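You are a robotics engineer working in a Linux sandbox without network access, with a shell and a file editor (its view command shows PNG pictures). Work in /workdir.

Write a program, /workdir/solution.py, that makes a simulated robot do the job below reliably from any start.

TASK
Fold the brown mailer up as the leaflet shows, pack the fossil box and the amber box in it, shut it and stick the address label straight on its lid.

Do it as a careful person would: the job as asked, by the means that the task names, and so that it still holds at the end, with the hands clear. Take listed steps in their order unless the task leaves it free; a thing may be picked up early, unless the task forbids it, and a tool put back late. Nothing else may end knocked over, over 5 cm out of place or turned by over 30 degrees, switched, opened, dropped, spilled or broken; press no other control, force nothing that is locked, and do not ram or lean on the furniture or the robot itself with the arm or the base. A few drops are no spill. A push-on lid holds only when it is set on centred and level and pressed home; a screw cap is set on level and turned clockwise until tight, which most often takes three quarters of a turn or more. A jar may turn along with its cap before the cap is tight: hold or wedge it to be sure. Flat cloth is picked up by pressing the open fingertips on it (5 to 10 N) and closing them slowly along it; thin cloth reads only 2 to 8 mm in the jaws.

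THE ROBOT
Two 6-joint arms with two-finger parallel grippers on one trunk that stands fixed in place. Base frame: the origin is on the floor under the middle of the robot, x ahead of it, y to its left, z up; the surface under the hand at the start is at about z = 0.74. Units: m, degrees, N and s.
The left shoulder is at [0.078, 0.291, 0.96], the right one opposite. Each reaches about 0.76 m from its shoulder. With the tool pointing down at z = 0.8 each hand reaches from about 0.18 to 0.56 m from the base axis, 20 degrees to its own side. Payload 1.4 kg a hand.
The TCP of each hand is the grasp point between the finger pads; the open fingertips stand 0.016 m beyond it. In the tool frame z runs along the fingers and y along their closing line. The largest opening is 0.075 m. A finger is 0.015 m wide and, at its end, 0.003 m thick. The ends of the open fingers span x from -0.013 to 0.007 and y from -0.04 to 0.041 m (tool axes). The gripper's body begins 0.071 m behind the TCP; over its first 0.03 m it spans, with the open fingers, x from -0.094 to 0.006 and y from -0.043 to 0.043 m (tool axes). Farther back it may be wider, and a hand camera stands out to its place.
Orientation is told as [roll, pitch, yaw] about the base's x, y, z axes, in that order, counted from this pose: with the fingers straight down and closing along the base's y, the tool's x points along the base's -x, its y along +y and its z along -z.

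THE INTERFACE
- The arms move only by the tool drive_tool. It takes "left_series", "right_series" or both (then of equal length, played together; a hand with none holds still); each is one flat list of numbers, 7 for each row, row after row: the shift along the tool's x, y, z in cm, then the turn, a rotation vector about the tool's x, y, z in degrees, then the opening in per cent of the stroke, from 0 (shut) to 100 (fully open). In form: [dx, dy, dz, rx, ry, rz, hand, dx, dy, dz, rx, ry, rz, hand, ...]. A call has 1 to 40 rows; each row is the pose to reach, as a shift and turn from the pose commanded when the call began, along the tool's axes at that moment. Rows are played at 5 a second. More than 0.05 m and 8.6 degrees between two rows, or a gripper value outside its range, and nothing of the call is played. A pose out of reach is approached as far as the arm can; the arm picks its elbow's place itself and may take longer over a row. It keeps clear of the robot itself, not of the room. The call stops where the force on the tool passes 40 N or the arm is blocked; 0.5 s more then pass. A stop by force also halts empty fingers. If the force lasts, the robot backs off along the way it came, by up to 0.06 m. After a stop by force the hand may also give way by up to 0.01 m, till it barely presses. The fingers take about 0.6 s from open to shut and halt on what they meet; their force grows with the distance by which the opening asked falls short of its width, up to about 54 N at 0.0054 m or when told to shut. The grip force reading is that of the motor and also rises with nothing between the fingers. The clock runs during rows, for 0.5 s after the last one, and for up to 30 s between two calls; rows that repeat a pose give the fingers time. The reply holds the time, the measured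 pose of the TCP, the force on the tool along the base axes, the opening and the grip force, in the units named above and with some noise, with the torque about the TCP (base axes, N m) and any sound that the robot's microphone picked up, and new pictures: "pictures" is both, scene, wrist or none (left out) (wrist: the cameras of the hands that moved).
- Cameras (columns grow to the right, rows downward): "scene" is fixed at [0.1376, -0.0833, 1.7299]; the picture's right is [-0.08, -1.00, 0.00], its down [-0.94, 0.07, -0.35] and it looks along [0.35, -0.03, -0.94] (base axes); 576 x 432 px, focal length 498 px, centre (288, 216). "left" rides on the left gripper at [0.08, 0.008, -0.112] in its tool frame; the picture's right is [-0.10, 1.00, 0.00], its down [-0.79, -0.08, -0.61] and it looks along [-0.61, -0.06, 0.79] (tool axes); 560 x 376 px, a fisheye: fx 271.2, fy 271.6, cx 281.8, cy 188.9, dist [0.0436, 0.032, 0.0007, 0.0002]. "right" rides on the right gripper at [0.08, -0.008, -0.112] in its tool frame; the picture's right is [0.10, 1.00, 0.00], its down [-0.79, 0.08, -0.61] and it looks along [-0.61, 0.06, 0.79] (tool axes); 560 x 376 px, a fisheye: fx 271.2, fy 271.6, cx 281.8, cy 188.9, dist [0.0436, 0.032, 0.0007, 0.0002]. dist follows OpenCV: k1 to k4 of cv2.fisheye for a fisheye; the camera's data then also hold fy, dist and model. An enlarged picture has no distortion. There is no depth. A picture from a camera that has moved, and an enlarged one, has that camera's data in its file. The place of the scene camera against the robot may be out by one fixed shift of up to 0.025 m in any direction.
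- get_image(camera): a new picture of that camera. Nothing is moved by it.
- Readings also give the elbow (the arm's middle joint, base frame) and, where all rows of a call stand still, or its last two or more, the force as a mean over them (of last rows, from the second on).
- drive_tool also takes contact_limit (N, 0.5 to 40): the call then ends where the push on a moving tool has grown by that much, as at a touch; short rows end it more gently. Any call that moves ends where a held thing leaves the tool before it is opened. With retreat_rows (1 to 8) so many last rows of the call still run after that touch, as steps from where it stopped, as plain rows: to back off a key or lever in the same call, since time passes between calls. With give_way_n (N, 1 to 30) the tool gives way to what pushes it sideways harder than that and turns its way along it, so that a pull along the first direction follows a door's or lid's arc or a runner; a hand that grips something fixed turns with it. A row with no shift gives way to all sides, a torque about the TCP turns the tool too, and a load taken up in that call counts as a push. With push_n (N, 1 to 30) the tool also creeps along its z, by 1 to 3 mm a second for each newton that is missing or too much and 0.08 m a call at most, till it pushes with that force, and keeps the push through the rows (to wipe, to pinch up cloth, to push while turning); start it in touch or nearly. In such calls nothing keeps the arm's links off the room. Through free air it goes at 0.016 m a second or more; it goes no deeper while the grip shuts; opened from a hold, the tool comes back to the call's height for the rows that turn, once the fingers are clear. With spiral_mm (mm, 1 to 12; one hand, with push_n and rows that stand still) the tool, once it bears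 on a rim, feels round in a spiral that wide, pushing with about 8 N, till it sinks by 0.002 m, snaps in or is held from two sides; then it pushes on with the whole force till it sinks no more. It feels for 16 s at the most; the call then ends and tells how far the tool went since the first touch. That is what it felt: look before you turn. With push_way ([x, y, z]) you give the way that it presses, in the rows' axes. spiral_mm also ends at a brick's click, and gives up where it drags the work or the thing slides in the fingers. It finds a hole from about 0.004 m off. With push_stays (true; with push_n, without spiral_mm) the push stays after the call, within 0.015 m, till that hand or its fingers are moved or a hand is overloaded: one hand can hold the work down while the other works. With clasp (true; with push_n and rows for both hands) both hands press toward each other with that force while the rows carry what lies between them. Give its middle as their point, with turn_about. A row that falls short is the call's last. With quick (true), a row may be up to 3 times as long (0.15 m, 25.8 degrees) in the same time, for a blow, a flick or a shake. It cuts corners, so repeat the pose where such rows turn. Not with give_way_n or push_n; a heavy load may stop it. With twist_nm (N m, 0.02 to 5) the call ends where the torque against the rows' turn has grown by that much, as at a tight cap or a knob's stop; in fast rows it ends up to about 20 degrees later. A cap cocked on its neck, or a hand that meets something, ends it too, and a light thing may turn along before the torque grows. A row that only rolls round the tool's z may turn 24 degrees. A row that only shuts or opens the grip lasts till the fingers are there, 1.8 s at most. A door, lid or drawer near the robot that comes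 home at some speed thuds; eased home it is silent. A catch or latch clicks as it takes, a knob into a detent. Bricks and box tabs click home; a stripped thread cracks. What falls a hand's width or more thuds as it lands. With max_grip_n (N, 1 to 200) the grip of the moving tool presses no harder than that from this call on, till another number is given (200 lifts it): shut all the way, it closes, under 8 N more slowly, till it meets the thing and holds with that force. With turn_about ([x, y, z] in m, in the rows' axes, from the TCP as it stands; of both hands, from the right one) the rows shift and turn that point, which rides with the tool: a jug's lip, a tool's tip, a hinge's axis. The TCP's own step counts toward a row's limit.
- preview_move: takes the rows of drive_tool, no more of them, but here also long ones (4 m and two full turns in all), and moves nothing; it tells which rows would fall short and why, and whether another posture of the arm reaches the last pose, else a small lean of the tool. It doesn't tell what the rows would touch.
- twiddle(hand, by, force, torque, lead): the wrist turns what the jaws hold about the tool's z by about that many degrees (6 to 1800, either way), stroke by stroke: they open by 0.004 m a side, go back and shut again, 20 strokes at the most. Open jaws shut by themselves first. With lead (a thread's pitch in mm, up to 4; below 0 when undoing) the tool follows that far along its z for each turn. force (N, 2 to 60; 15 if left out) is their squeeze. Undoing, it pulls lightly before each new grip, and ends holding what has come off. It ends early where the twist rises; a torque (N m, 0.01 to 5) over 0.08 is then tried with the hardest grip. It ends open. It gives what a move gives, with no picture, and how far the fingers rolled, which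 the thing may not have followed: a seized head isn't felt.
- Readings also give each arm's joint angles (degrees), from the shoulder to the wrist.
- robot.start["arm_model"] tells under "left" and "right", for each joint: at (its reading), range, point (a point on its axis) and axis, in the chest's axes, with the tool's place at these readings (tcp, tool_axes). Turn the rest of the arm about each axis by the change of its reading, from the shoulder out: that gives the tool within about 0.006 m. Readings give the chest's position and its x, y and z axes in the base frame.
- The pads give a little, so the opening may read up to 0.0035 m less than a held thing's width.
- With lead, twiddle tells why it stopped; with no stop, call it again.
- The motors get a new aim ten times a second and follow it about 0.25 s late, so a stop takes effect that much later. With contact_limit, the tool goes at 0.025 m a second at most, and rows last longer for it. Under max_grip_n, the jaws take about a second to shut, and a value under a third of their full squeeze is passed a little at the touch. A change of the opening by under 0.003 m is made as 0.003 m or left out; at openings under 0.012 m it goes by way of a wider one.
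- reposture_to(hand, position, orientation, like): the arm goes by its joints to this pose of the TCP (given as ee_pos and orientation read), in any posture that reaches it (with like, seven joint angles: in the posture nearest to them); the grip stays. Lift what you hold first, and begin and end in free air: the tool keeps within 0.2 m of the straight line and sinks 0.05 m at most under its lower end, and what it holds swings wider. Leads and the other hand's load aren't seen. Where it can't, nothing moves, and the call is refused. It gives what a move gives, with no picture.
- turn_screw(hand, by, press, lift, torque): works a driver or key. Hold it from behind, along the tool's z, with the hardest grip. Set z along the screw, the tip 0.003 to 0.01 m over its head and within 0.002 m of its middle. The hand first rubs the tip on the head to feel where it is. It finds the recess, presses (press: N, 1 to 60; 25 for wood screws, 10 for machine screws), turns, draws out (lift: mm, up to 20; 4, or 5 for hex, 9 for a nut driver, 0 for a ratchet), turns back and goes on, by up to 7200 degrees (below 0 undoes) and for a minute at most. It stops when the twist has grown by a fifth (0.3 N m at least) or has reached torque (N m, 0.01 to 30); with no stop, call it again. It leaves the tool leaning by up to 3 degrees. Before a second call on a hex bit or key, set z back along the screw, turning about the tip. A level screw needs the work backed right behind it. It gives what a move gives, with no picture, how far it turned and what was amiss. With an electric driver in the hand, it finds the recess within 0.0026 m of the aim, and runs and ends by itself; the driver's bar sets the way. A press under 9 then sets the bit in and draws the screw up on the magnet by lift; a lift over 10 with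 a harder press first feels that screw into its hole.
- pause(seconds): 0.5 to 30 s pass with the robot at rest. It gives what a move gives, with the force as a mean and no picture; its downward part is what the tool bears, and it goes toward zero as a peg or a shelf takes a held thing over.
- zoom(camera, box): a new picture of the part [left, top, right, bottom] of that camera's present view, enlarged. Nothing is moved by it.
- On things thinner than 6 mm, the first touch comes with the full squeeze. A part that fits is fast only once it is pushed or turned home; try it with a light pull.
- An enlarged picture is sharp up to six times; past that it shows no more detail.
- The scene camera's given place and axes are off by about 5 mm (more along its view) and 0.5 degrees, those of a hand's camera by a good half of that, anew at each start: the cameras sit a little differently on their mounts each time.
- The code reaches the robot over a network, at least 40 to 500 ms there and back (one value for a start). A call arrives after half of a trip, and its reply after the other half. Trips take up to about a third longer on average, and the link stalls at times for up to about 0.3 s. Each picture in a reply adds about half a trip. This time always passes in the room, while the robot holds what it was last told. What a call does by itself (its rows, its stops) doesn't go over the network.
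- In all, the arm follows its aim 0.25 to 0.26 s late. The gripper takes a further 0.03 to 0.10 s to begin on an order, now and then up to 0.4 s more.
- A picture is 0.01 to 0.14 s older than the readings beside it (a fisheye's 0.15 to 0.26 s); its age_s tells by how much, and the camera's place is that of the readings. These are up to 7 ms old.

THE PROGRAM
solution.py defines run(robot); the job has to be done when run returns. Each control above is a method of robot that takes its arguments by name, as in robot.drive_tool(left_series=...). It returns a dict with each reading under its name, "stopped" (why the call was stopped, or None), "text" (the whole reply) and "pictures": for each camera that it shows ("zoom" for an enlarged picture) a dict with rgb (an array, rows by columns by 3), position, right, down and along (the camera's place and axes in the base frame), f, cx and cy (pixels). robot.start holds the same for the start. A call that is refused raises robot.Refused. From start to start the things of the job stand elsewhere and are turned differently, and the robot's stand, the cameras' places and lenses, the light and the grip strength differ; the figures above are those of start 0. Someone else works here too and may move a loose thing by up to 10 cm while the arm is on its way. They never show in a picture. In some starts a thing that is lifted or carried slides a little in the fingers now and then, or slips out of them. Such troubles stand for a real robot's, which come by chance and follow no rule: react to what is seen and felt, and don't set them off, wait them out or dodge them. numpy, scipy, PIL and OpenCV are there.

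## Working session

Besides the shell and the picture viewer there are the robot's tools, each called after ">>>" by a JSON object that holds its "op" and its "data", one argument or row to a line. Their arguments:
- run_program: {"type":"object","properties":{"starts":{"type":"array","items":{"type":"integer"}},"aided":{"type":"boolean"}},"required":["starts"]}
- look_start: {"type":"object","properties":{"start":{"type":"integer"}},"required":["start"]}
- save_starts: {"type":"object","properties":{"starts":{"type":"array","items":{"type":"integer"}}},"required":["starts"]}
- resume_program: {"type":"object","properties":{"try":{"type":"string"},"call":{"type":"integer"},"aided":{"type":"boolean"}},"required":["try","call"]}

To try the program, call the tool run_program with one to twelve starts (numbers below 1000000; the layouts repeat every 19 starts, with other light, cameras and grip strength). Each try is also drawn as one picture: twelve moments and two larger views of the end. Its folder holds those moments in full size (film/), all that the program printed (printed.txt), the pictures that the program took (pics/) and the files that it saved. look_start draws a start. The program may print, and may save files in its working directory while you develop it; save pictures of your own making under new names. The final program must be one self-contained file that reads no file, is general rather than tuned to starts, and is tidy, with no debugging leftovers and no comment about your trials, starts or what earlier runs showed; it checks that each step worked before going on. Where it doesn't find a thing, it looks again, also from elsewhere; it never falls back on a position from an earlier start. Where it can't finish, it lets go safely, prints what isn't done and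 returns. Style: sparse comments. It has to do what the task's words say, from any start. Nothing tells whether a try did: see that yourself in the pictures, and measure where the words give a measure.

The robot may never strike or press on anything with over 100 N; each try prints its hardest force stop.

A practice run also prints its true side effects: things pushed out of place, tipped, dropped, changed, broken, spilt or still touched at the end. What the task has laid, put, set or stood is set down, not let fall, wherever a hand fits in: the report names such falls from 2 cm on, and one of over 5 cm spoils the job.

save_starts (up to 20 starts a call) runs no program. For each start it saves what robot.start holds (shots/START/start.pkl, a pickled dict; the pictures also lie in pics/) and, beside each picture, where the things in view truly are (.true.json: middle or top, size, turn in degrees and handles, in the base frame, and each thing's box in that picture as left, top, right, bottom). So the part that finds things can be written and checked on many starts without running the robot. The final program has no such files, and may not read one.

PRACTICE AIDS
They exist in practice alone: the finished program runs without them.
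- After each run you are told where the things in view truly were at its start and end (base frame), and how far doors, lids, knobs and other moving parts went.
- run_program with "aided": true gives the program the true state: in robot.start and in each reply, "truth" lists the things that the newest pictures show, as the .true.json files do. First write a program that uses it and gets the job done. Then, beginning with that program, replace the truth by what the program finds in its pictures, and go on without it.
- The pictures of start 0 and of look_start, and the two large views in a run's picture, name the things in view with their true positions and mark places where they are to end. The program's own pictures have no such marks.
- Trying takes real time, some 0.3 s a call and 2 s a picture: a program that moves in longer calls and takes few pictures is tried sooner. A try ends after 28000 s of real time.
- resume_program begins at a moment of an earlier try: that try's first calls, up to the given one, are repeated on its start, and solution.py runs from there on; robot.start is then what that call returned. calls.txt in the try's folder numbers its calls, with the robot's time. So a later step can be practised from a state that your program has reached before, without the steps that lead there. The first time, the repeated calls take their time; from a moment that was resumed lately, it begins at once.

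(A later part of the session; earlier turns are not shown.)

```bash
cd /workdir; cat job.py
```

```text
class Unfinished(Exception):
    """A part of the job could not be done."""
def table(*rows):
    T=np.array(rows,float);return lambda a:[np.interp(a,T[:,0],c) for c in T.T[1:]]
def sight(b,h,thing=None):
    if not(b.look(h,thing) or b.look(h,thing)):raise Trouble(f'the {thing or "mailer"} is not where it was')
def find_mailer(b):
    """Looks for the mailer where it was, then all around, and keeps what fits the picture better."""
    b.doubt(5);share=b.survey()
    if share>.5:return share
    kept=b.x.copy(),b.P.copy();_,x,y,yaw=spot_mailer(b.picture('scene'),b.scene(),b.ang,b.x[:2]);b.assume(0,[x,y,rad(yaw)],[7,7,.07]);afresh=b.survey()
    if afresh<share+.05:b.x[:],b.P=kept
    return max(share,afresh)
def find(b,thing):
    """Looks for a thing with the scene camera, and failing that with the nearer hand's."""
    h=RIGHT if thing==LABEL else LEFT;b.aside();allowed=(abs(GRID-(460,h*215))<(260,325)).all(-1)&(norm(GRID-b.x[:2],axis=-1)>120*(thing==LABEL))
    def spotted(cam,C):
        score,x,y,yaw=spot_thing(cam,C,thing,allowed);b.expect_thing(x,y,rad(yaw),FOOT[thing]);return score>.3
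    def from_above(x,y,pitch):
        with suppress(Trouble):
            b.swing(h,W(h,(x,y,990),(0,pitch,0),75).moved(inv(b.M)))
            return spotted(b.picture(HAND[h]),b.A[h].camera()[0]) and b.look(h,thing)>enough
    views=(340,300,8),(450,300,15),(b.x[0]+10,h*b.x[1],8);enough=.6 if thing==LABEL else .4
    found=spotted(b.picture('scene'),b.scene()) and b.survey(thing)>enough or any(from_above(*view) for view in views)
    b.aside()
    if not found:raise Trouble(f'the {thing} is not to be seen')
    b.places[thing]=b.place(thing)
def withdraw(b,h):
    w=b.now(h).slack()
    if h==LEFT and b.A[h].w<38:b.carrying.discard(h)
    if h not in b.carrying:w=w.but(g=np.clip(b.A[h].w+22*(w.g<25),25,75))
    if norm(w.p)<300 or w.p[2]<90:
        with suppress(Trouble):b.move(h,[b.now(h).slack(),w],hold=4);b.move(h,w.but(UP*30-40*w.R[:,2]),step=12)
    with suppress(Trouble):b.aside(h)
def recover(b):
    """Takes the hands that hold nothing away and finds the mailer again."""
    for h in HAND:
        if h not in b.holding:withdraw(b,h)
    b.doubt(4)
    if not(b.holding and b.survey()):b.holding.clear();b.aside();find_mailer(b)
def attempt(b,what,step,done=lambda:True,tries=3):
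    """Does a step until its check holds."""
    for _ in range(tries):
        try:
            step()
            if done():return
        except Trouble as trouble:print(f'{what}: {trouble}');recover(b)
    raise Unfinished(what)
def look_round(b):
    b.aside();b.x[:3]=370,0,0;cam=b.picture('scene');_,x,y,yaw=spot_mailer(cam,b.scene(),b.ang,b.x[:2]);b.assume(0,[x,y,rad(yaw)],[25,25,.1])
    if not b.survey():raise Trouble('the mailer is not to be seen')
    stand=inv(b.M)@frame(Rz(np.clip(yaw,-10,10)),[np.clip(x,340,400),np.clip(y,-70,70),TABLE])
    for k,(p,o) in enumerate((((0,140,110),(-40,5,0)),((60,150,70),(-10,15,-20)))):
        views={h:W(h,p,o,75).moved(stand) for h in HAND};b.go({h:w if k else b.arc(h,w) for h,w in views.items()},free=.5)
        for h in HAND:
            if not k:b.check_mount(h)
            sight(b,h)
    for thing in SIZE:find(b,thing)
    one,two,label=(b.places[thing][:2,3] for thing in SIZE);C=b.scene();_,*foot,yaw=spot_board(cam,C);b.edge=spot_edge(cam,C)
    tray,feeder,board=frames([(*(one+two)/2,np.arctan2(*(one-two)[::-1])),(*label,b.x[THING+2]),(*foot,rad(yaw))])
    b.obstacles=[block(tray,(-105,105),(-55,55),(-50,22)),block(feeder,(-14,105),(-60,60),(-50,75)),block(feeder,(-38,0),(-50,50),(70,78)),block(board@frame(Ry(15)),(0,200),(-210,210),(-50,330))]
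def slide(b,goal,press=6):
    """Drags the mailer by a fingertip of each hand."""
    shifts=inv(b.M)@route(b,goal)
    spots=[((X,120),(yaw,pitch,roll)) for X in(-20,0,25) for yaw,pitch,roll in((-90,12,0),(-90,20,-12),(-60,25,0),(-45,40,0))]
    level=LID*('lid' in b.fixed)
    if level:spots=[((0,60),(0,pitch,-30)) for pitch in(0,25)]
    elif b.ang['back']<5:spots+=[((85,60),(-90,25,-12))]
    elif b.ang['back']>40:spots=[spot for spot in spots if spot[0][0]<0 and not spot[1][2]]
    worth=lambda h,p,o:ease(b,h,[W(h,[*p,level+z],o).moved(shift) for z in(0,60) for shift in shifts[::3]],b.obstacles)
    grips={h:max(spots,key=lambda spot:worth(h,*spot)) for h in HAND};at=lambda h,z,F=0:W(h,[*grips[h][0],level+z],grips[h][1],F=(0,0,-F))
    b.go({h:b.arc(h,[at(h,110).but([-20,h*50,0]),at(h,50)]) for h in HAND})
    for h in HAND:sight(b,h)
    b.go({h:at(h,14) for h in HAND},free=1);b.go({h:at(h,2,press) for h in HAND},step=4);drag=.55*press
    for _ in range(4):
        local={h:b.tip(h) for h in HAND};paths={};shifts=inv(b.M)@route(b,goal)
        for h in HAND:
            way=[at(h,2,press).but(p=[*local[h][:2],level+2]).moved(shift) for shift in shifts];speed=np.gradient([w.p for w in way],axis=0)
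            paths[h]=[w.but(F=w.F+drag*v/max(norm(v),2)) for w,v in zip(way,speed)]
        b.go(paths,step=12);drag=min(drag+.6,.8*press);one,two=(app(b.M,b.tip(h)) for h in HAND);heading=lambda v:np.arctan2(*-v[:2]*[1,-1])
        b.x[2]=heading(one-two)-heading(local[LEFT]-local[RIGHT]);b.x[:2]=((one+two)/2-Rv(UP*b.x[2])@(local[LEFT]+local[RIGHT])/2)[:2];b.doubt(7)
        seen=[b.look(h) for h in HAND]
        if not all(seen) or norm((goal-b.x[:3])*[1,1,120])<7 or max(norm((b.tip(h)-at(h,2).p)*[1,1.3,0]) for h in HAND)>28:break
    here={h:at(h,2).but(p=b.tip(h)) for h in HAND};b.go({h:[w.but(F=-UP*3),w.but(UP*15)] for h,w in here.items()});b.aside();b.doubt(3);find_mailer(b)
def carry(b,h,goal):
    """Drags the mailer by its pinched front wall."""
    w=b.now(h);light=w.but(F=-UP*2);b.move(h,light);way=route(b,goal);b.x[:3]=goal
    b.move(h,[light.moved(inv(b.M)@M) for M in way[1:]],step=12);b.move(h,w,hold=3);b.doubt(7);b.survey();b.look(h);b.move(h,w.but(p=[*b.tip(h)[:2],w.p[2]]))
def comfort_here(b,steps): return comfort(b,steps,b.x[None,:3])[0]
def settle(b,steps,later=(),enough=20):
    """Brings the mailer to where the hands can do these steps."""
    for _ in range(4):
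        if comfort_here(b,steps)>enough and(not later or comfort_here(b,later)>5):return
        standing='front' in b.fixed and 'lid' not in b.fixed
        if standing and not b.holding:take_front(b,max(HAND,key=lambda h:comfort_here(b,do(take_front,h))))
        goal=best_place(b,steps,later)[1];later=();enough=min(enough,14)
        if norm((goal-b.x[:3])*[1,1,120])<10:return
        if standing:carry(b,*b.holding,goal)
        else:slide(b,goal)
def make_room(b,steps,later=()): attempt(b,'moving the mailer',lambda:settle(b,steps,later))
def work(b,what,step,h,done=lambda:True,tries=3): attempt(b,what,lambda:(settle(b,do(step,h),enough=3),step(b,h)),done,tries)
def press_down(b,h,where,p,o,F,g,pull=(0,0),aside=0):
    if b.holding.get(h)==where:return
    at=lambda z,F=(0,0,0):W(h,[*p[:2],p[2]+z],o,g,0,F)
    b.swing(h,[at(110).but([-50*aside,h*70*aside,0]),at(40)]);sight(b,h);b.move(h,at(17));b.move(h,at(2),step=6);b.bear(h,at(0,[*pull,-F]),where)
def lift_off(b,h,z):
    w=b.now(h).slack();b.move(h,[w.but(UP*4),w.but(UP*z)]);b.holding.pop(h,None)
class Flap:
    """A free edge of a panel, lifted to bend a crease of yield moment M; the creases in give bend along elastically."""
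    def __init__(s,b,h,panel,point,normal,hinge,M,yaw,give={},held='base'):
        vars(s).update(b=b,h=h,panel=next(iter(named(LEFT,**{panel:0}))),p=np.array([*point,CARD/2]),n=np.array([*normal,0.]),hinge=hinge,M=M,yaw=yaw,give=give,held=held)
        s.way=-np.sign(s.n@Rz(yaw)[:,1]);s.g=30;s.off=np.zeros(3);s.flat=unit(s.n);s.before={k:b.angle(h,k) for k in give};s.note()
    def note(s): s.rest=max(s.b.angle(s.h,s.hinge),0);s.most=max(14,s.rest/.45+10)
    def measure(s,rest):
        s.b.expect(8,s.h,**{s.hinge:rest});s.b.look(s.h);s.b.survey();s.note()
    def load(s,a): return np.clip((a-s.rest)/(s.most-s.rest),0,1)
    def frame(s,a,more=0):
        T=fold(named(LEFT,**{s.hinge:a+more},**{k:s.before[k]+v*s.load(a) for k,v in s.give.items()}));return inv(T[s.held])@T[s.panel]
    def edge(s,a): return app(s.frame(a),s.p)+s.off
    def lever(s,a,inset=0): return app(s.frame(a,1)-s.frame(a),s.p-inset*s.n)/rad(1)
    def finger(s,p,lean,pitch,F=(0,0,0)): return W(s.h,p,(s.yaw,pitch,s.way*lean),s.g,-s.way,np.array(F))
    def at(s,a,lean,pitch,inset=0,N=0,load=1):
        T=s.frame(a);F=-N*T[:3,:3]@s.n;v=s.lever(a,inset);F=F+T[:3,2]*(s.M*s.load(a)-F@v)/(T[:3,2]@v)
        return s.finger(app(T,s.p-inset*s.n)+s.off,lean,pitch,F*load+.2*N*UP)
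    def flick(s,N,top,pitch,lean=8):
        """Catches the edge of a flat panel on a finger's pad and lifts it; tells whether it stayed on the pad."""
        b,h=s.b,s.h;e=s.p*[1,1,0];p=e+s.n*9;w=lambda p,F=(0,0,0):s.finger(p,lean,pitch,F)
        b.swing(h,[w(p+UP*90-s.n*30),w(p+UP*35)]);sight(b,h);b.move(h,w(p+UP*12),step=4,free=1);b.move(h,w(p-UP),step=3);e=e+UP*b.tip(h)[2]
        b.move(h,[w(e+s.n*9,-UP),w(e,-s.n*2-UP)],step=2,hold=1);b.move(h,[w(e,-s.n*2-UP*4.5),w(e,-s.n*N-UP*4)],step=2);s.off=(b.tip(h)*[1,h,1]-s.p)*[1,1,0]
        b.move(h,[s.at(0,lean,pitch,0,N).but(UP*2)]+[s.at(a,lean,pitch,0,N) for a in(7,14,top)],step=24);held=b.force(h)*[1,h,1]@s.n<-1.8
        s.most,s.rest=top,.43*(top-10);back=s.rest+.2*(top-s.rest)
        b.move(h,[s.at(back,lean,pitch,0,2),s.at(back,lean,pitch,-14,0,0)],step=14);s.off*=0;s.measure(s.rest if held else 3);return held
    def loosen(s,*how):
        if not any(s.edge(s.rest)[2]>18 or s.flick(*how) and s.edge(s.rest)[2]>11 for _ in range(6)):raise Trouble('the edge does not come up')
    def lifting(s,a,N,tilt,depth):
        lean,pitch=tilt(a)[:2];v=s.lever(a);shut=s.g==0
        up=rad(np.clip(lean-18*shut+14,0,90-np.degrees(np.arctan2(-v@s.flat,v[2]))));d=UP*np.sin(up)-s.flat*np.cos(up)
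        return s.finger(s.edge(a)-UP*depth-s.flat*(depth*np.tan(rad(lean))-shut*(3+.3*depth)),lean,pitch,d*max(N,s.M*s.load(a)/(d@v)))
    def under(s,N,tilt,top,depth=14,step=7):
        """Gets a finger under the raised edge and lifts it to the angle top."""
        b,h,a0=s.b,s.h,s.rest;beside=lambda z:s.finger(s.edge(s.rest)+s.flat*12+UP*z,*tilt(s.rest)[:2])
        if norm(b.now(h).p-beside(30).p)>70:b.swing(h,beside(70));sight(b,h)
        b.move(h,beside(28));sight(b,h);s.note();a0=s.rest;first=min(depth,s.edge(a0)[2]-7)
        b.move(h,beside(6),step=6,free=1);b.move(h,beside(-first),step=6);b.move(h,[s.lifting(a0,N*.6,tilt,first),s.lifting(a0,N,tilt,first)],step=4)
        b.expect(max(4,(top-a0)/4),h,**{s.hinge:max(a0,.5*(top-10))})
        b.move(h,[s.lifting(a0+(top-a0)*t,N,tilt,first+(depth-first)*t) for t in(.08,.2,.4,.6,.8,1)],step=step)
    def let_down(s,tilt,top,keep):
        s.most,s.rest=top,max(s.rest,keep*(top-10));s.b.move(s.h,[s.lifting(a,.3,tilt,14) for a in np.linspace(top,s.rest,4)[1:]],step=14)
        s.b.move(s.h,s.b.now(s.h).slack().but(s.n*[16,16*s.h,0]))
def wing(b,h,hinge,yaw,give,held='base'): return Flap(b,h,'wing',(200.5,98.4),(.947,.321),hinge,320,yaw,give,held)
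def crease_back(b,h):
    press_down(b,-h,'base',(0,-5,3),(-90,30,0),15,30,(3,-1));f=wing(b,h,'back',-64,dict(lid=13,wing=10));tilt=table((0,18,15),(50,15,35))
    f.loosen(4,32,12);f.under(1.5,tilt,58,step=14);f.let_down(tilt,58,.45);f.measure(f.rest)
def crease_front(b,h):
    """Holds the front wall down and lifts all the rest by a wing."""
    press_down(b,-h,'front wall',(-65,15,3),(-90,14,0),15,0,(2,-1));f=wing(b,h,'front',-80,dict(back=25,lid=7,wing=5),'front');tilt=table((0,12,20),(14,22,30),(42,12,30))
    def held(front,back,g=0):
        T=fold({'front':front,'back':back,'lid':6});p=app(inv(T['front'])@T['wingL'],f.p-18*f.n);x,_,z=p+[54,0,0]
        return W(h,p,(-90,30,front+back-84),g,0,np.array([-z,0,x])*320/(x*x+z*z))
    f.under(1,tilt,f.most,18,14);start=f.most,f.before['back']+25;b.move(h,held(*start,6),step=8);b.move(h,held(*start),hold=3);b.check_pinch(h)
    b.expect(6,front=10);b.move(h,[held(30,41),held(43,36)],step=10);b.wait(8);b.move(h,held(38,36).on(h).but(g=30),step=10);f.let_down(tilt,43,.5);lift_off(b,-h,60)
    b.expect(5,front=15,back=b.ang['back']);b.expect(8,h,wing=5);b.look(-h);b.look(h);b.survey()
def hold_side(b,h): press_down(b,h,'side',(-15,186,3),(0,0,0),22,30)
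def raise_back(b,h):
    hold_side(b,-h);f=wing(b,h,'back',-85,dict(lid=13,wing=10));f.g=0
    tilt=table((20,18,25,14),(55,18,43,14),(85,15,45,14),(100,15,45,42),(135,0,40,42));f.under(1.5,tilt,max(65,f.rest+8),step=14);f.give=dict(lid=9,wing=5);extra=0;b.expect(20,back=55)
    for angles in((80,88),(100,112),(124,134)):
        path=[f.at(a,*tilt(a)) for a in angles];b.move(h,[w.but(F=w.F+extra) for w in path],step=10);extra=.7*(b.force(h)-path[-1].F)*[1,1,0]
    b.wait(25);f.most,f.rest=135,77
    b.move(h,[f.at(a,*tilt(a)) for a in np.linspace(135,f.rest,5)[1:]]+[f.at(f.rest-12,*tilt(f.rest)[:2],inset) for inset in(14,-25)],step=14)
    b.move(h,b.now(h).but([0,h*80,0]));b.expect(20,back=75);b.expect(8,h,wing=b.angle(h,'wing'));b.aside(h);b.survey()
def press_back(b,h):
    hold_side(b,-h);tilt=table((60,-36,-50),(75,-24,-46),(100,-10,-40),(125,0,-25),(145,-5,-12))
    def at(a,F=0,off=0,down=0):
        T=fold({'back':a})['back'];return W(h,app(T,[101,66,-6-off]),(0,*tilt(a)),F=T[:3,2]*F-UP*down)
    way_in=lambda w:[w.but([-30,h*130,110]),w.but([12,h*90,70]),w.but([6,h*30,22]),w]
    b.swing(h,way_in(at(b.ang['back'],0,9))[:2]);sight(b,h);a0=b.ang['back'];b.move(h,way_in(at(a0,0,9))[2:],step=15,free=1)
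    b.move(h,[at(a,7*(a-a0)/(135-a0)) for a in np.linspace(a0,133,7)],step=9);reached=138
    for k in range(7):
        b.expect(5,back=max(138,reached));b.expect(8,earBL=-8,earBR=-8);b.survey();reached=b.ang['back'];b.expect(10,back=80)
        if reached>142.5:break
        b.move(h,at(138+k,7+k*.6,0,2+k*1.2),step=5,hold=5)
    b.wait(30);b.move(h,[at(a,7*(a-86)/54) for a in np.linspace(140,86,5)],step=12);b.move(h,way_in(at(81,0,9))[::-1],step=20)
    b.expect(8,back=86);b.expect(7,earBL=-9,earBR=-9);b.aside();b.survey()
def raise_front(b,h):
    press_down(b,-h,'floor',(-3,50,3),(-90,38,0),15,42,(-2.5,0),1);f=Flap(b,h,'front',(-112.6,56),(-1,0),'front',320,-90)
    f.under(2,table((15,25,25),(55,22,35),(86,0,35)),86,18);grip=lambda z,pitch,g,F:W(h,(-54,58,z),(-90,pitch,0),g,-1,F)
    b.move(h,[grip(40,36,20,(5,0,0)),grip(10,36,20,(4.5,0,-3)),grip(10,36,8,(3,0,-3))],step=8);b.move(h,grip(10,36,0,(0,0,-3)),hold=3);b.check_pinch(h)
    w=b.now(-h).slack();b.move(-h,[w.but(UP*5),w.but([0,-h*60,70]),w.but([0,-h*140,110])]);b.aside(-h)
    b.bear(h,grip(7,30,0,(0,0,-17)),'front',hold=10);b.fix(front=90);b.doubt(4);b.survey()
def take_front(b,h):
    if b.holding.get(h)=='front':return
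    at=lambda z,g,F=0:W(h,(-55,47+(z-36)*.4,z),(-90,35,0),g,0,(0,0,-F))
    b.swing(h,[at(130,44).but([-20,0,0]),at(85,44)]);sight(b,h);b.move(h,at(36,44),step=12,free=1);b.move(h,at(36,0),hold=3,max_grip_n=200);b.check_pinch(h)
    b.bear(h,at(36,0,15),'front',hold=3);b.doubt(4);b.survey()
def let_go(b,h):
    if h not in b.holding:return
< truncated lines 198-230 >
...uter');p0=b.angle(h,'top')+b.angle(h,'inner')
    def spot(outer,phi,r,off=0):
        top=min(phi-min(8,(phi-p0)/4),95);corner=SIDE+59.1*U(outer);return corner,corner+6.8*U(outer+top)+(r-6.8)*U(outer+phi)+(2.5+off)*U(outer+phi-90)
    def push(outer,phi,r,off=0):
        corner,p=spot(outer,phi,r,off);F=np.linalg.solve([np.cross([1,0,0],p-c)[1:] for c in(SIDE,corner)],[200*(outer-a0)/(90-a0),80*min(1,(phi-p0)/28)])
        return W(h,p,(0,SIDE_PITCH,-42),44,-1,[0,*F])
    def turn(phi,r,F):
        back=np.array([SIDE[0],87.2,35]);d=spot(90,phi,r)[1]-back;return W(h,back,(0,SIDE_PITCH,-np.degrees(np.arctan2(d[2],-d[1]))),norm(d),1,[0,*F])
    def prop(outer,r,roll,off=0): return W(h,SIDE+r*U(outer)+(1.4+off)*U(outer-90),(0,SIDE_PITCH,roll),75,1,U(outer+90)*(outer-32)*3/r)
    if p0<55:
        b.move(h,[push(a0,p0,70,25),push(a0,p0,22,14)],step=15,free=1)
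        b.move(h,[push(a0,p0,22),push((a0+90)/2,p0+11,23),push(89,52,25),push(90,68,26),push(90,82,28)],step=7)
    else:
        b.swing(h,prop(32,125,-60,8));sight(b,h);b.move(h,[prop(32,50,-60,8),prop(47,51,-59),prop(62,52,-58),prop(76,50,-55),prop(90,48,-52)],step=7)
    b.expect(6,h,outer=40,top=55,inner=45);b.move(h,[turn(95,28,(-3,-2.7)),turn(115,29,(-4,-3)),turn(135,30,(-4.5,-3)),turn(155,32,(-4.5,-3))],step=7)
    if norm(b.tip(h)-b.now(h).p)>16:raise Trouble('the inner wall does not turn in')
def astride(h,z,g,F=(0,0,0),X=SIDE[0],Y=82.2,roll=0): return W(h,(X,Y,z),(0,SIDE_PITCH,roll),g,0,F)
def turn_down(b,h):
    at=partial(astride,h,Y=74,roll=4);b.move(h,[at(30,24,(0,-3,-6),Y=76),at(12,28,(0,-3,-11)),at(17,28,(0,-3,0))],step=4)
def lock_side(b,h):
    """Pinches both walls and pushes the inner one down until its tabs click into the floor."""
    at=partial(astride,h);push=27
    for z in(18,24):
        b.move(h,at(z,0,roll=4),hold=6,max_grip_n=200);b.check_pinch(h,7,20)
        if b.tip(h)[2]>36:raise Trouble('the fingers do not get astride the side wall')
        b.move(h,at(z,0),max_grip_n=15,hold=3)
        for grip in(15,13,11,9):
            try:b.move(h,at(12,0,(9,0,-push)),hold=7,max_grip_n=grip)
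            except Trouble:push-=3
            if b.clicks>1:break
        b.move(h,at(7,0,(4,0,-20)),max_grip_n=200,hold=3);b.move(h,[at(9,0),at(12,26)],hold=2)
        if b.clicks:break
        b.move(h,at(24,26),step=4)
    b.move(h,at(84,26,X=-30),step=12);b.aside(h)
def close_side(b,h):
    if b.clicks:return
    if b.angle(h,'outer')<30 and b.angle(h,'top')+b.angle(h,'inner')<55:lift_side(b,h)
    if 'back' not in b.fixed:
        b.expect(4,back=b.ang['back']);b.look(h);b.survey()
        if b.ang['back']<85:nudge_back(b,h)
    roll_side(b,h);turn_down(b,h);lock_side(b,h)
def side_steps(h): return [partial(step,h=h) for step in(back_ear,front_ear,close_side)]
def fold_over(b,what,step,h,hinge,good,fair):
    """Folds a flap, again if need be, until it stays at a good angle, or in the end at a fair one."""
    with suppress(Unfinished):work(b,what,step,h,lambda:b.angle(h,hinge)>good)
    if b.angle(h,hinge)<fair:raise Unfinished(what)
def fold_side(b,h):
    name=HAND[h];b.clicks=0;make_room(b,side_steps(h))
    fold_over(b,f'folding in the {name} back ear',back_ear,h,'earB',74 if 'back' in b.fixed else 84,70)
    if b.ang['back']<82:work(b,'standing the back wall up',nudge_back,h,lambda:b.ang['back']>80)
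    fold_over(b,f'folding in the {name} front ear',front_ear,h,'earF',74,66)
    work(b,f'rolling the {name} side wall',close_side,h,lambda:b.clicks>0,4)
    b.fix(h,outer=89.6,top=82,inner=98,earF=90,earB=90,front=89.5,back=89.5);b.doubt(4);b.survey()
def box_grip(p,g=0,F=0,roll=0): return W(LEFT,p,(0,30,roll),g,0,(0,0,-F))
def in_mailer(b,thing): return(abs((inv(b.M)@b.places[thing])[:2,3])<(50,75)).all()
def over_box(b,place,turn,roll,heights=(4,45,85,130,190),g=72,F=0):
    """Poses above a box; the high ones lie nearer to the arm."""
    nearer=np.clip([400,300,0]-place[:3,3],-150,150)*[1,1,0]/300
    return [box_grip((-6,0,z),g,F,roll).moved(place@frame(Rz(turn))).but(nearer*max(z-85,0)).moved(inv(b.M)) for z in heights]
def best_grip(b,thing,blocks=()):
    """The turn and the roll of the hand with which a box is easiest to take."""
    worth=lambda how:min(ease(b,LEFT,over_box(b,b.places[thing],*how),[*b.obstacles[1:],*blocks]),24)-abs(how[1])/2
    return max(product((0,180),(0,-6,6,-12,12)),key=worth)
def take_box(b,thing):
    how=best_grip(b,thing,[(O@inv(b.M),half) for O,half in OPEN_MAILER]);at=lambda *heights,**grip:over_box(b,b.place(thing),*how,heights,**grip)
    held=partial(b.check_pinch,LEFT,SIZE[thing][1]-6,SIZE[thing][1]+4)
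    b.swing(LEFT,at(190,85),free=1);sight(b,LEFT,thing);b.move(LEFT,at(40),free=1);sight(b,LEFT,thing)
    b.move(LEFT,at(9)+at(5,F=2),step=12);b.put_back=b.A[LEFT].goal;b.move(LEFT,at(4,g=0,F=2),hold=4,max_grip_n=14);held()
    b.carrying.add(LEFT);b.move(LEFT,at(25,g=0),step=12);held();b.move(LEFT,at(85,190,g=0))
def put_box(b,thing=FOSSIL,Y=-28):
    """Sets the held box down in the mailer; tells whether it is then seen there."""
    width=SIZE[thing][1];held=partial(b.check_pinch,LEFT,width-6,width+4);at=lambda X,z,*grip:box_grip((X,Y,z),*grip);outside=box_grip((-45,170,185))
    b.swing(LEFT,outside);held();b.move(LEFT,at(-20,90),free=1);held();sight(b,LEFT)
    b.move(LEFT,[at(-5,55),at(-3,12)],step=12);held();b.move(LEFT,at(-3,6,0,2),step=4,hold=2);b.carrying.clear();b.move(LEFT,at(-3,6,width+5,1),hold=6)
    b.move(LEFT,[box_grip(p,width+5) for p in((-5,Y*.85,40),(-25,Y*.7,90))],step=15,max_grip_n=200)
    b.expect_thing(*app(b.M,(3,Y,0))[:2],b.x[2],TABLE+CARD);seen=b.look(LEFT,thing);b.move(LEFT,outside.but(g=width+5),step=15);b.aside();return seen
def make_way(b):
    """Brings the mailer to where the hand gets into it, and past it to the boxes."""
    waiting=[thing for thing in(FOSSIL,AMBER) if thing in b.places and not in_mailer(b,thing)]
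    b.reserved=[app(b.M@w.T(),HULL) for thing in waiting for w in over_box(b,b.places[thing],*best_grip(b,thing))]
    settle(b,[partial(put_box,Y=Y) for Y in(-28,31)],enough=14);b.reserved=[]
    for h in list(b.holding):let_go(b,h);b.doubt(4);b.survey()
def pack(b,thing,Y):
    """Puts a box into the mailer, and tells how far to the left it lies there."""
    def step():
        if not b.carrying:
            make_way(b);find(b,thing)
            if in_mailer(b,thing):return
            make_way(b);take_box(b,thing)
        seen=put_box(b,thing,Y);b.places[thing]=b.place(thing)
        if not seen:
            with suppress(Trouble):find(b,thing)  # The walls may hide it; it is only fetched again if it shows outside.
    attempt(b,f'packing the {thing}',step,lambda:in_mailer(b,thing),5);return(inv(b.M)@b.places.pop(thing))[1,3]
def fold_wing(b,h):
    take_front(b,-h);lid=table((0,0),(14,10),(60,8),(90,2),(160,-4))
    turn_ear(b,h,'wing',lambda a:lid(a)[0],table((0,15,12,-45),(45,15,15,-45),(90,0,42,-40),(160,-10,56,-27)),40,121,160,80,.5)
def bend_tuck(b,h,top=76,lean=42):
    take_front(b,-h);upright=fold({'back':90})['tuck']
    def at(a,g=0,out=0,M=0):
        w=W(h,app(upright,[244+out*np.cos(rad(lean)),48+out*np.sin(rad(lean)),CARD/2]),(-90,lean,0),g)
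        return w.moved(fold({**b.ang,'tuck':a})['tuck']@inv(upright)).but(F=(M/103,0,0))
    a0=b.ang['tuck'];b.swing(h,[at(a0,44,70).but([-40,h*70,0]),at(a0,44,50)]);sight(b,h);b.move(h,at(a0,44),step=12,free=1);b.move(h,at(a0),hold=3);b.check_pinch(h);rest=.6*(top-10);b.expect(12,tuck=rest)
    b.move(h,[at(a,M=170) for a in np.linspace(max(a0,14),top,4)]);b.wait(6)
    b.move(h,[at(rest),at(rest,30),at(rest,30,50)],step=15);b.expect(3,lid=0);b.look(h);b.aside(h);b.survey()
def shut(b,h,Y=24,r=35):
    """Takes the corner of lid and tuck flap between the fingers, leads the flap in, and presses the lid down."""
    def spots(lid,tuck,off=0):
        T=fold({**b.ang,'lid':lid,'tuck':tuck});return app(T['tuck'],[216+r,Y,-off]),app(T['lid'],[216-r,Y,0]),app(T['lid'],[(112.9,Y,0),(216,Y,0)])
    def hand(p,tilt,g,side,F):
        w=W(h,p,(-90,25,0),g,side,F);R=Ry(-tilt)@w.R;return w.but(-2.5*R[:,2],R=R)
    def press(lid,tuck,tilt,g,moments=(0,0),off=0):
        p,_,hinges=spots(lid,tuck,off);Fx,Fz=np.linalg.solve(np.cross([0,-1,0],p-hinges)[:,::2],moments);return hand(p,tilt,g,-1,(Fx,0,Fz))
    def grip(lid):
        front,rear,hinges=spots(lid,118);p=(front+rear)/2;d=rear-front;x,_,z=hinges[0]-p;down=min(4.5,200/x)
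        return hand(p,np.degrees(np.arctan2(d[2],d[0])),norm(d),0,((200-down*x)/z,0,-down))
    home=lambda lid,tilt,g,F:hand(spots(lid,90)[1],tilt,g,1,(0,0,-F));clear=lambda off:press(b.ang['lid'],b.ang['tuck'],0,66,off=off)
    b.swing(h,[clear(12).but([-30,h*130,30]),clear(12).but(UP*30)]);b.expect(4,lid=b.ang['lid']);sight(b,h);b.move(h,clear(10),step=15,free=1)
    a0=b.ang['tuck'];lid=b.ang['lid']+12;first=[clear(0),press(lid,a0+10,0,66,(170,55))]
    b.move(h,first+[press(lid,a,(60-a)/3,66-(a-60)/5,(170,165*min(1,(a-a0)/(.8*a0+10)))) for a in np.linspace(a0+25,112,4)],step=6,hold=2)
    b.move(h,grip(lid),step=7,hold=3)
    astray=lambda:norm((b.tip(h)-b.now(h).p)[::2])
    if astray()>12:b.expect(15,tuck=50);raise Trouble('the tuck flap does not fold')
    b.move(h,[grip(a) for a in np.linspace(lid,66,5)[1:]],step=7);b.expect(8,lid=20,tuck=58)
    if astray()>16:b.move(h,[grip(40),grip(22),press(22,85,-10,62),clear(6)],step=10);raise Trouble('the lid does not go down')
    b.move(h,[home(67,14,46,4.5),home(70,8,60,4.5),home(80,4,64,5),home(90,0,66,6)],step=7);b.move(h,home(90,0,66,14),hold=5);b.wait(10)
    b.expect(10,lid=90-np.clip(b.tip(h)[2]-b.now(h).p[2],0,50));b.expect(3,tuck=88);withdraw(b,h);b.doubt(4)
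    if not find_mailer(b):raise Trouble('the shut mailer is not to be seen')
def slope(a): return np.array([-np.cos(rad(a)),0,np.sin(rad(a))])
LID=61;ADDRESS=frame(p=(3,-20,LID));BAR=np.array([-12.5,0,0]);BITE=14
def label_grip(O,tilt): return lambda p,g=0:P(p,Ry(tilt)@np.c_[[0,1,0],UP,[1,0,0]],g,-1).moved(O)
def pinch_path(O,tilt):
    w=label_grip(O,tilt);at=lambda a:BAR+25*slope(a)-BITE*slope(tilt)
    peel=[w(BAR+[du,0,dz]+(25-BITE)*slope(tilt)) for du,dz in((1,12),(8,32),(16,56),(5,95))]
    return [w(at(0)+[-16,0,55],60),w(at(0)+[-16,0,-1],60)]+[w(at(tilt*k),60) for k in(0,.33,.67)]+[w(at(tilt),g) for g in range(60,-1,-10)]+peel
def take_label(b):
    """Gets a finger under the label's free end, pinches it and peels it off."""
    find(b,LABEL);path=lambda tilt:pinch_path(inv(b.M)@b.place(LABEL),tilt);tilt=max(range(30,76,9),key=lambda t:ease(b,RIGHT,path(t),b.obstacles[1:2])-t*.45);b.swing(RIGHT,path(tilt)[0],free=1)
    for k in(1,2):sight(b,RIGHT,LABEL);b.move(RIGHT,path(tilt)[k],step=7,free=1)
    b.look(RIGHT,LABEL);b.move(RIGHT,path(tilt)[3:-4],step=4,hold=3,max_grip_n=200);b.move(RIGHT,path(tilt)[-4:],step=10);b.carrying.add(RIGHT)
def lay_label(b,tilt=48):
    """Lays the label down from its far end, holds it there, and draws the finger out from under it."""
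    grip=label_grip(ADDRESS,tilt);at=lambda far,middle,z=0:grip([37.5,0,z]+25*slope(tilt*far)+25*slope(tilt*middle)+(25-BITE)*slope(tilt))
    b.swing(RIGHT,at(1,1,60),free=1);b.look(RIGHT) or find_mailer(b);b.move(RIGHT,at(1,1,12),step=8,free=1);b.look(RIGHT)
    b.move(RIGHT,[at(1,1),at(.5,.67),at(0,.33),at(0,0),at(0,0).but(F=-UP*1.5)],step=4,hold=2)
    try:press_down(b,LEFT,'label',(32,7,LID),(-48,18,-32),7,0)
    except Trouble:b.aside(LEFT)
    b.carrying.clear();w=at(0,0).but(g=14);b.move(RIGHT,w,hold=2);b.move(RIGHT,[w.but([-12,0,-3]),w.but([-28,0,0],F=(-3,0,0)),w.but([-40,0,25],F=(-3,0,0))],step=4)
    b.aside(RIGHT);b.aside(LEFT)
def label_on_lid(b):
    """Looks for the label on the lid, and notes where it lies."""
    find_mailer(b);score,*p=spot_address(b.picture('scene'),b.scene(),b.M@frame(p=UP*LID));b.places[LABEL]=frame(b.M[:3,:3],[*p,TABLE+LID]);return score>.65
def smooth_label(b,h):
    X,Y=np.clip((inv(b.M)@b.places[LABEL])[:2,3],(-20,-45),(20,45));at=lambda u,z,F=0:W(h,(X+u,h*Y,LID+z),(0,20,0),40,0,(0,0,-F))
    b.swing(h,at(25,50),free=1);sight(b,h)
    for u in(25,0,-25):b.move(h,[at(u,20),at(u,8)]);b.move(h,[at(u,0),at(u,0,5)],step=5,hold=2);lift_off(b,h,20)
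    b.aside()
def do(step,*hands): return [partial(step,h=h) for h in hands]
def crease_steps(h): return do(crease_back,h)+do(crease_front,h)
def raise_steps(h): return do(raise_back,h)+do(press_back,h)
def handier(b,steps,later=lambda h:(),bias=0): return max(HAND,key=lambda h:best_place(b,steps(h),steps(h)+list(later(h)))[0]+bias*h)
def survey_table(b): attempt(b,'finding the mailer',lambda:look_round(b))
def crease_walls(b):
    h=handier(b,crease_steps,raise_steps);make_room(b,crease_steps(h),crease_steps(h)+raise_steps(h))
    work(b,'creasing the back wall',crease_back,h,lambda:b.ang['back']>14)
    work(b,'creasing the front wall',crease_front,h,lambda:b.ang['front']>11,4);b.aside()
def stand_back(b):
    h=handier(b,raise_steps);make_room(b,raise_steps(h))
    work(b,'raising the back wall',raise_back,h,lambda:b.ang['back']>58)
    work(b,'setting the back wall',press_back,h,lambda:b.ang['back']>72)
def stand_front(b):
    both=lambda h:do(raise_front,h)+side_steps(-h);h=handier(b,lambda h:do(raise_front,h),both);make_room(b,do(raise_front,h),both(h))
    work(b,'raising the front wall',raise_front,h)
def first_side(b): fold_side(b,-next(iter(b.holding)))
def second_side(b):
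    h,=b.holding;let_go(b,h);work(b,'holding the front wall',take_front,-h);fold_side(b,h)
def pack_boxes(b): pack(b,AMBER,31 if pack(b,FOSSIL,-28)<0 else -35);find_mailer(b)
def fold_lid(b):
    for h in(RIGHT,LEFT):
        let_go(b,h);work(b,'holding the front wall',take_front,-h);make_room(b,do(fold_wing,h))
        fold_over(b,f'folding the {HAND[h]} wing',fold_wing,h,'wing',88,78)
    make_room(b,do(bend_tuck,LEFT)+do(shut,LEFT)+[lambda b:(b.holding.clear(),lay_label(b))])
    work(b,'bending the tuck flap',bend_tuck,LEFT,lambda:b.ang['tuck']>25)
def shut_lid(b):
    let_go(b,RIGHT);b.doubt(4);b.survey();attempt(b,'shutting the lid',lambda:shut(b,LEFT),lambda:b.ang['lid']>84);b.fix(lid=91,tuck=88,wingL=92,wingR=92)
def label_lid(b):
    def step():
        if not b.carrying:settle(b,[lay_label],enough=8);take_label(b)
        lay_label(b)
    attempt(b,'sticking the label on',step,lambda:label_on_lid(b))
    h=max(HAND,key=lambda h:comfort_here(b,do(smooth_label,h)));attempt(b,'pressing the label down',lambda:smooth_label(b,h))
STAGES=[survey_table,crease_walls,stand_back,stand_front,first_side,second_side,pack_boxes,fold_lid,shut_lid,label_lid]
def give_up(b):
    """Sets down a box that is still held, and takes both hands away."""
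    b.holding.clear()
    if LEFT in b.carrying:
        with suppress(Trouble):w=b.put_back.moved(inv(b.M));b.swing(LEFT,[w.but(UP*80,g=0),w.but(g=0),w],hold=3)
    b.carrying.clear()
    for h in HAND:withdraw(b,h)
def run(robot):
    b=Rig(robot)
    try:
        for stage in STAGES:stage(b)
    except(Unfinished,Trouble) as reason:
        print(f'Not done: {reason}, and what comes after it.');give_up(b)
```

```bash
cd /workdir; sed -n 196,232p job.py
```

```text
def let_go(b,h):
    if h not in b.holding:return
    w=b.now(h).slack();b.move(h,[w,w.but([-6,0,3],g=36)],hold=2);b.move(h,w.but([-6,h*30,70],g=36),step=12);b.aside(h)
def turn_ear(b,h,ear,wall,tilt,r,height,top,M=100,extra=0):
    """Sweeps an ear or a wing round past its place and lets it spring back; wall gives its carrier's angle meanwhile."""
    parent,_,pivot,outline=PANELS[ear+'L'];X=np.sign(outline[0][0])*(54+height)
    def at(a,load=1,off=0):
        T=fold({**b.ang,parent:wall(a),ear+'L':a})[ear+'L'];return W(h,app(T,[X,pivot+r-min(a,60)/6,-3-off]),tilt(a),F=T[:3,2]*M*load/r)
    first=lambda:at(b.angle(h,ear),0,14);b.swing(h,[first().but([0,h*25,150]),first().but([0,h*25,60])],step=20);sight(b,h);a0=b.angle(h,ear)
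    b.move(h,[first().but([0,h*25,30]),first()],step=20);rest=.6*(top-10);b.expect(30,h,**{ear:rest})
    b.move(h,[at(a0,0)]+[at(a) for a in np.linspace(max(14,a0+10),top,8)],step=7);b.insist(h,extra);b.wait(25)
    b.move(h,[at(a,load) for a,load in zip(np.linspace(top,rest,4)[1:],(.6,.3,0))]+[at(rest,0,10)],step=12)
    w=b.now(h);b.move(h,[w.but([-10,h*25,40]),w.but([-25,h*50,100])])
    if parent not in b.fixed:b.expect(8,**{parent:wall(top)})
    b.look(h);b.expect(5,h,**{ear:b.angle(h,ear)});b.aside(h);b.survey()
def back_ear(b,h):
    free='back' not in b.fixed;wall=lambda a:np.interp(a,(0,14,60,125),(b.ang['back'],88,84,75) if free else(89,89,88,84))
    turn_ear(b,h,'earB',wall,table((0,15,12,-45),(45,15,15,-45),(90,0,42,-40),(150,-10,46,-27)),39,22,150 if free else 145)
def front_ear(b,h): turn_ear(b,h,'earF',lambda a:88,lambda a:(-90,38,0),38,28,126)
def nudge_back(b,h):
    at=lambda X,Y=106,Z=104,F=0:W(h,(X,Y,Z),(0,22,-35),F=(-F,0,0));X=86+120/np.tan(rad(b.ang['back']))
    b.swing(h,[at(0,200,120),at(X,175,110),at(X)]);b.move(h,at(57,F=1),step=10);b.move(h,at(90),step=10);b.move(h,[at(95,175,110),at(0,200,120)])
    b.expect(8,back=84);b.aside(h);b.survey()
def U(a): return np.array([0,np.cos(rad(a)),np.sin(rad(a))])
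SIDE=np.array([-5,85.6,1.4]);SIDE_PITCH=27
def lift_side(b,h):
    f=Flap(b,h,'inner',(-5,207.2),(0,1),'top',80,5,dict(outer=10,inner=13));f.loosen(3,45,8);f.yaw=0;f.under(1,table((15,25,10),(57,10,SIDE_PITCH)),57,18)
    held=lambda outer,psi,M,g=0,r=38:W(h,SIDE+59.1*U(outer)+6.8*U(psi-8)+r*U(psi),(0,SIDE_PITCH,psi-90),g,0,U(outer+90)*M/59)
    b.move(h,held(10,80,70,6),step=8);b.move(h,held(10,80,70),hold=3);b.check_pinch(h);b.expect(10,h,outer=40,top=20);b.expect(3,h,inner=1)
    b.move(h,[held(16,82,190),held(35,90,190),held(55,97,200),held(70,101,210),held(80,104,230)],step=8);b.wait(3)
    b.move(h,[held(60,85,100),held(40,65,0),held(40,65,0,24),held(40,65,0,24,85)],step=12);b.move(h,b.now(h).but(U(-25)*[1,45*h,45]))
    b.look(h);b.survey()
def roll_side(b,h):
    """Stands the outer wall up and turns the inner wall over it with the open fingers."""
    a0=b.angle(h,'outer');p0=b.angle(h,'top')+b.angle(h,'inner')
    def spot(outer,phi,r,off=0):
        top=min(phi-min(8,(phi-p0)/4),95);corner=SIDE+59.1*U(outer);return corner,corner+6.8*U(outer+top)+(r-6.8)*U(outer+phi)+(2.5+off)*U(outer+phi-90)
```

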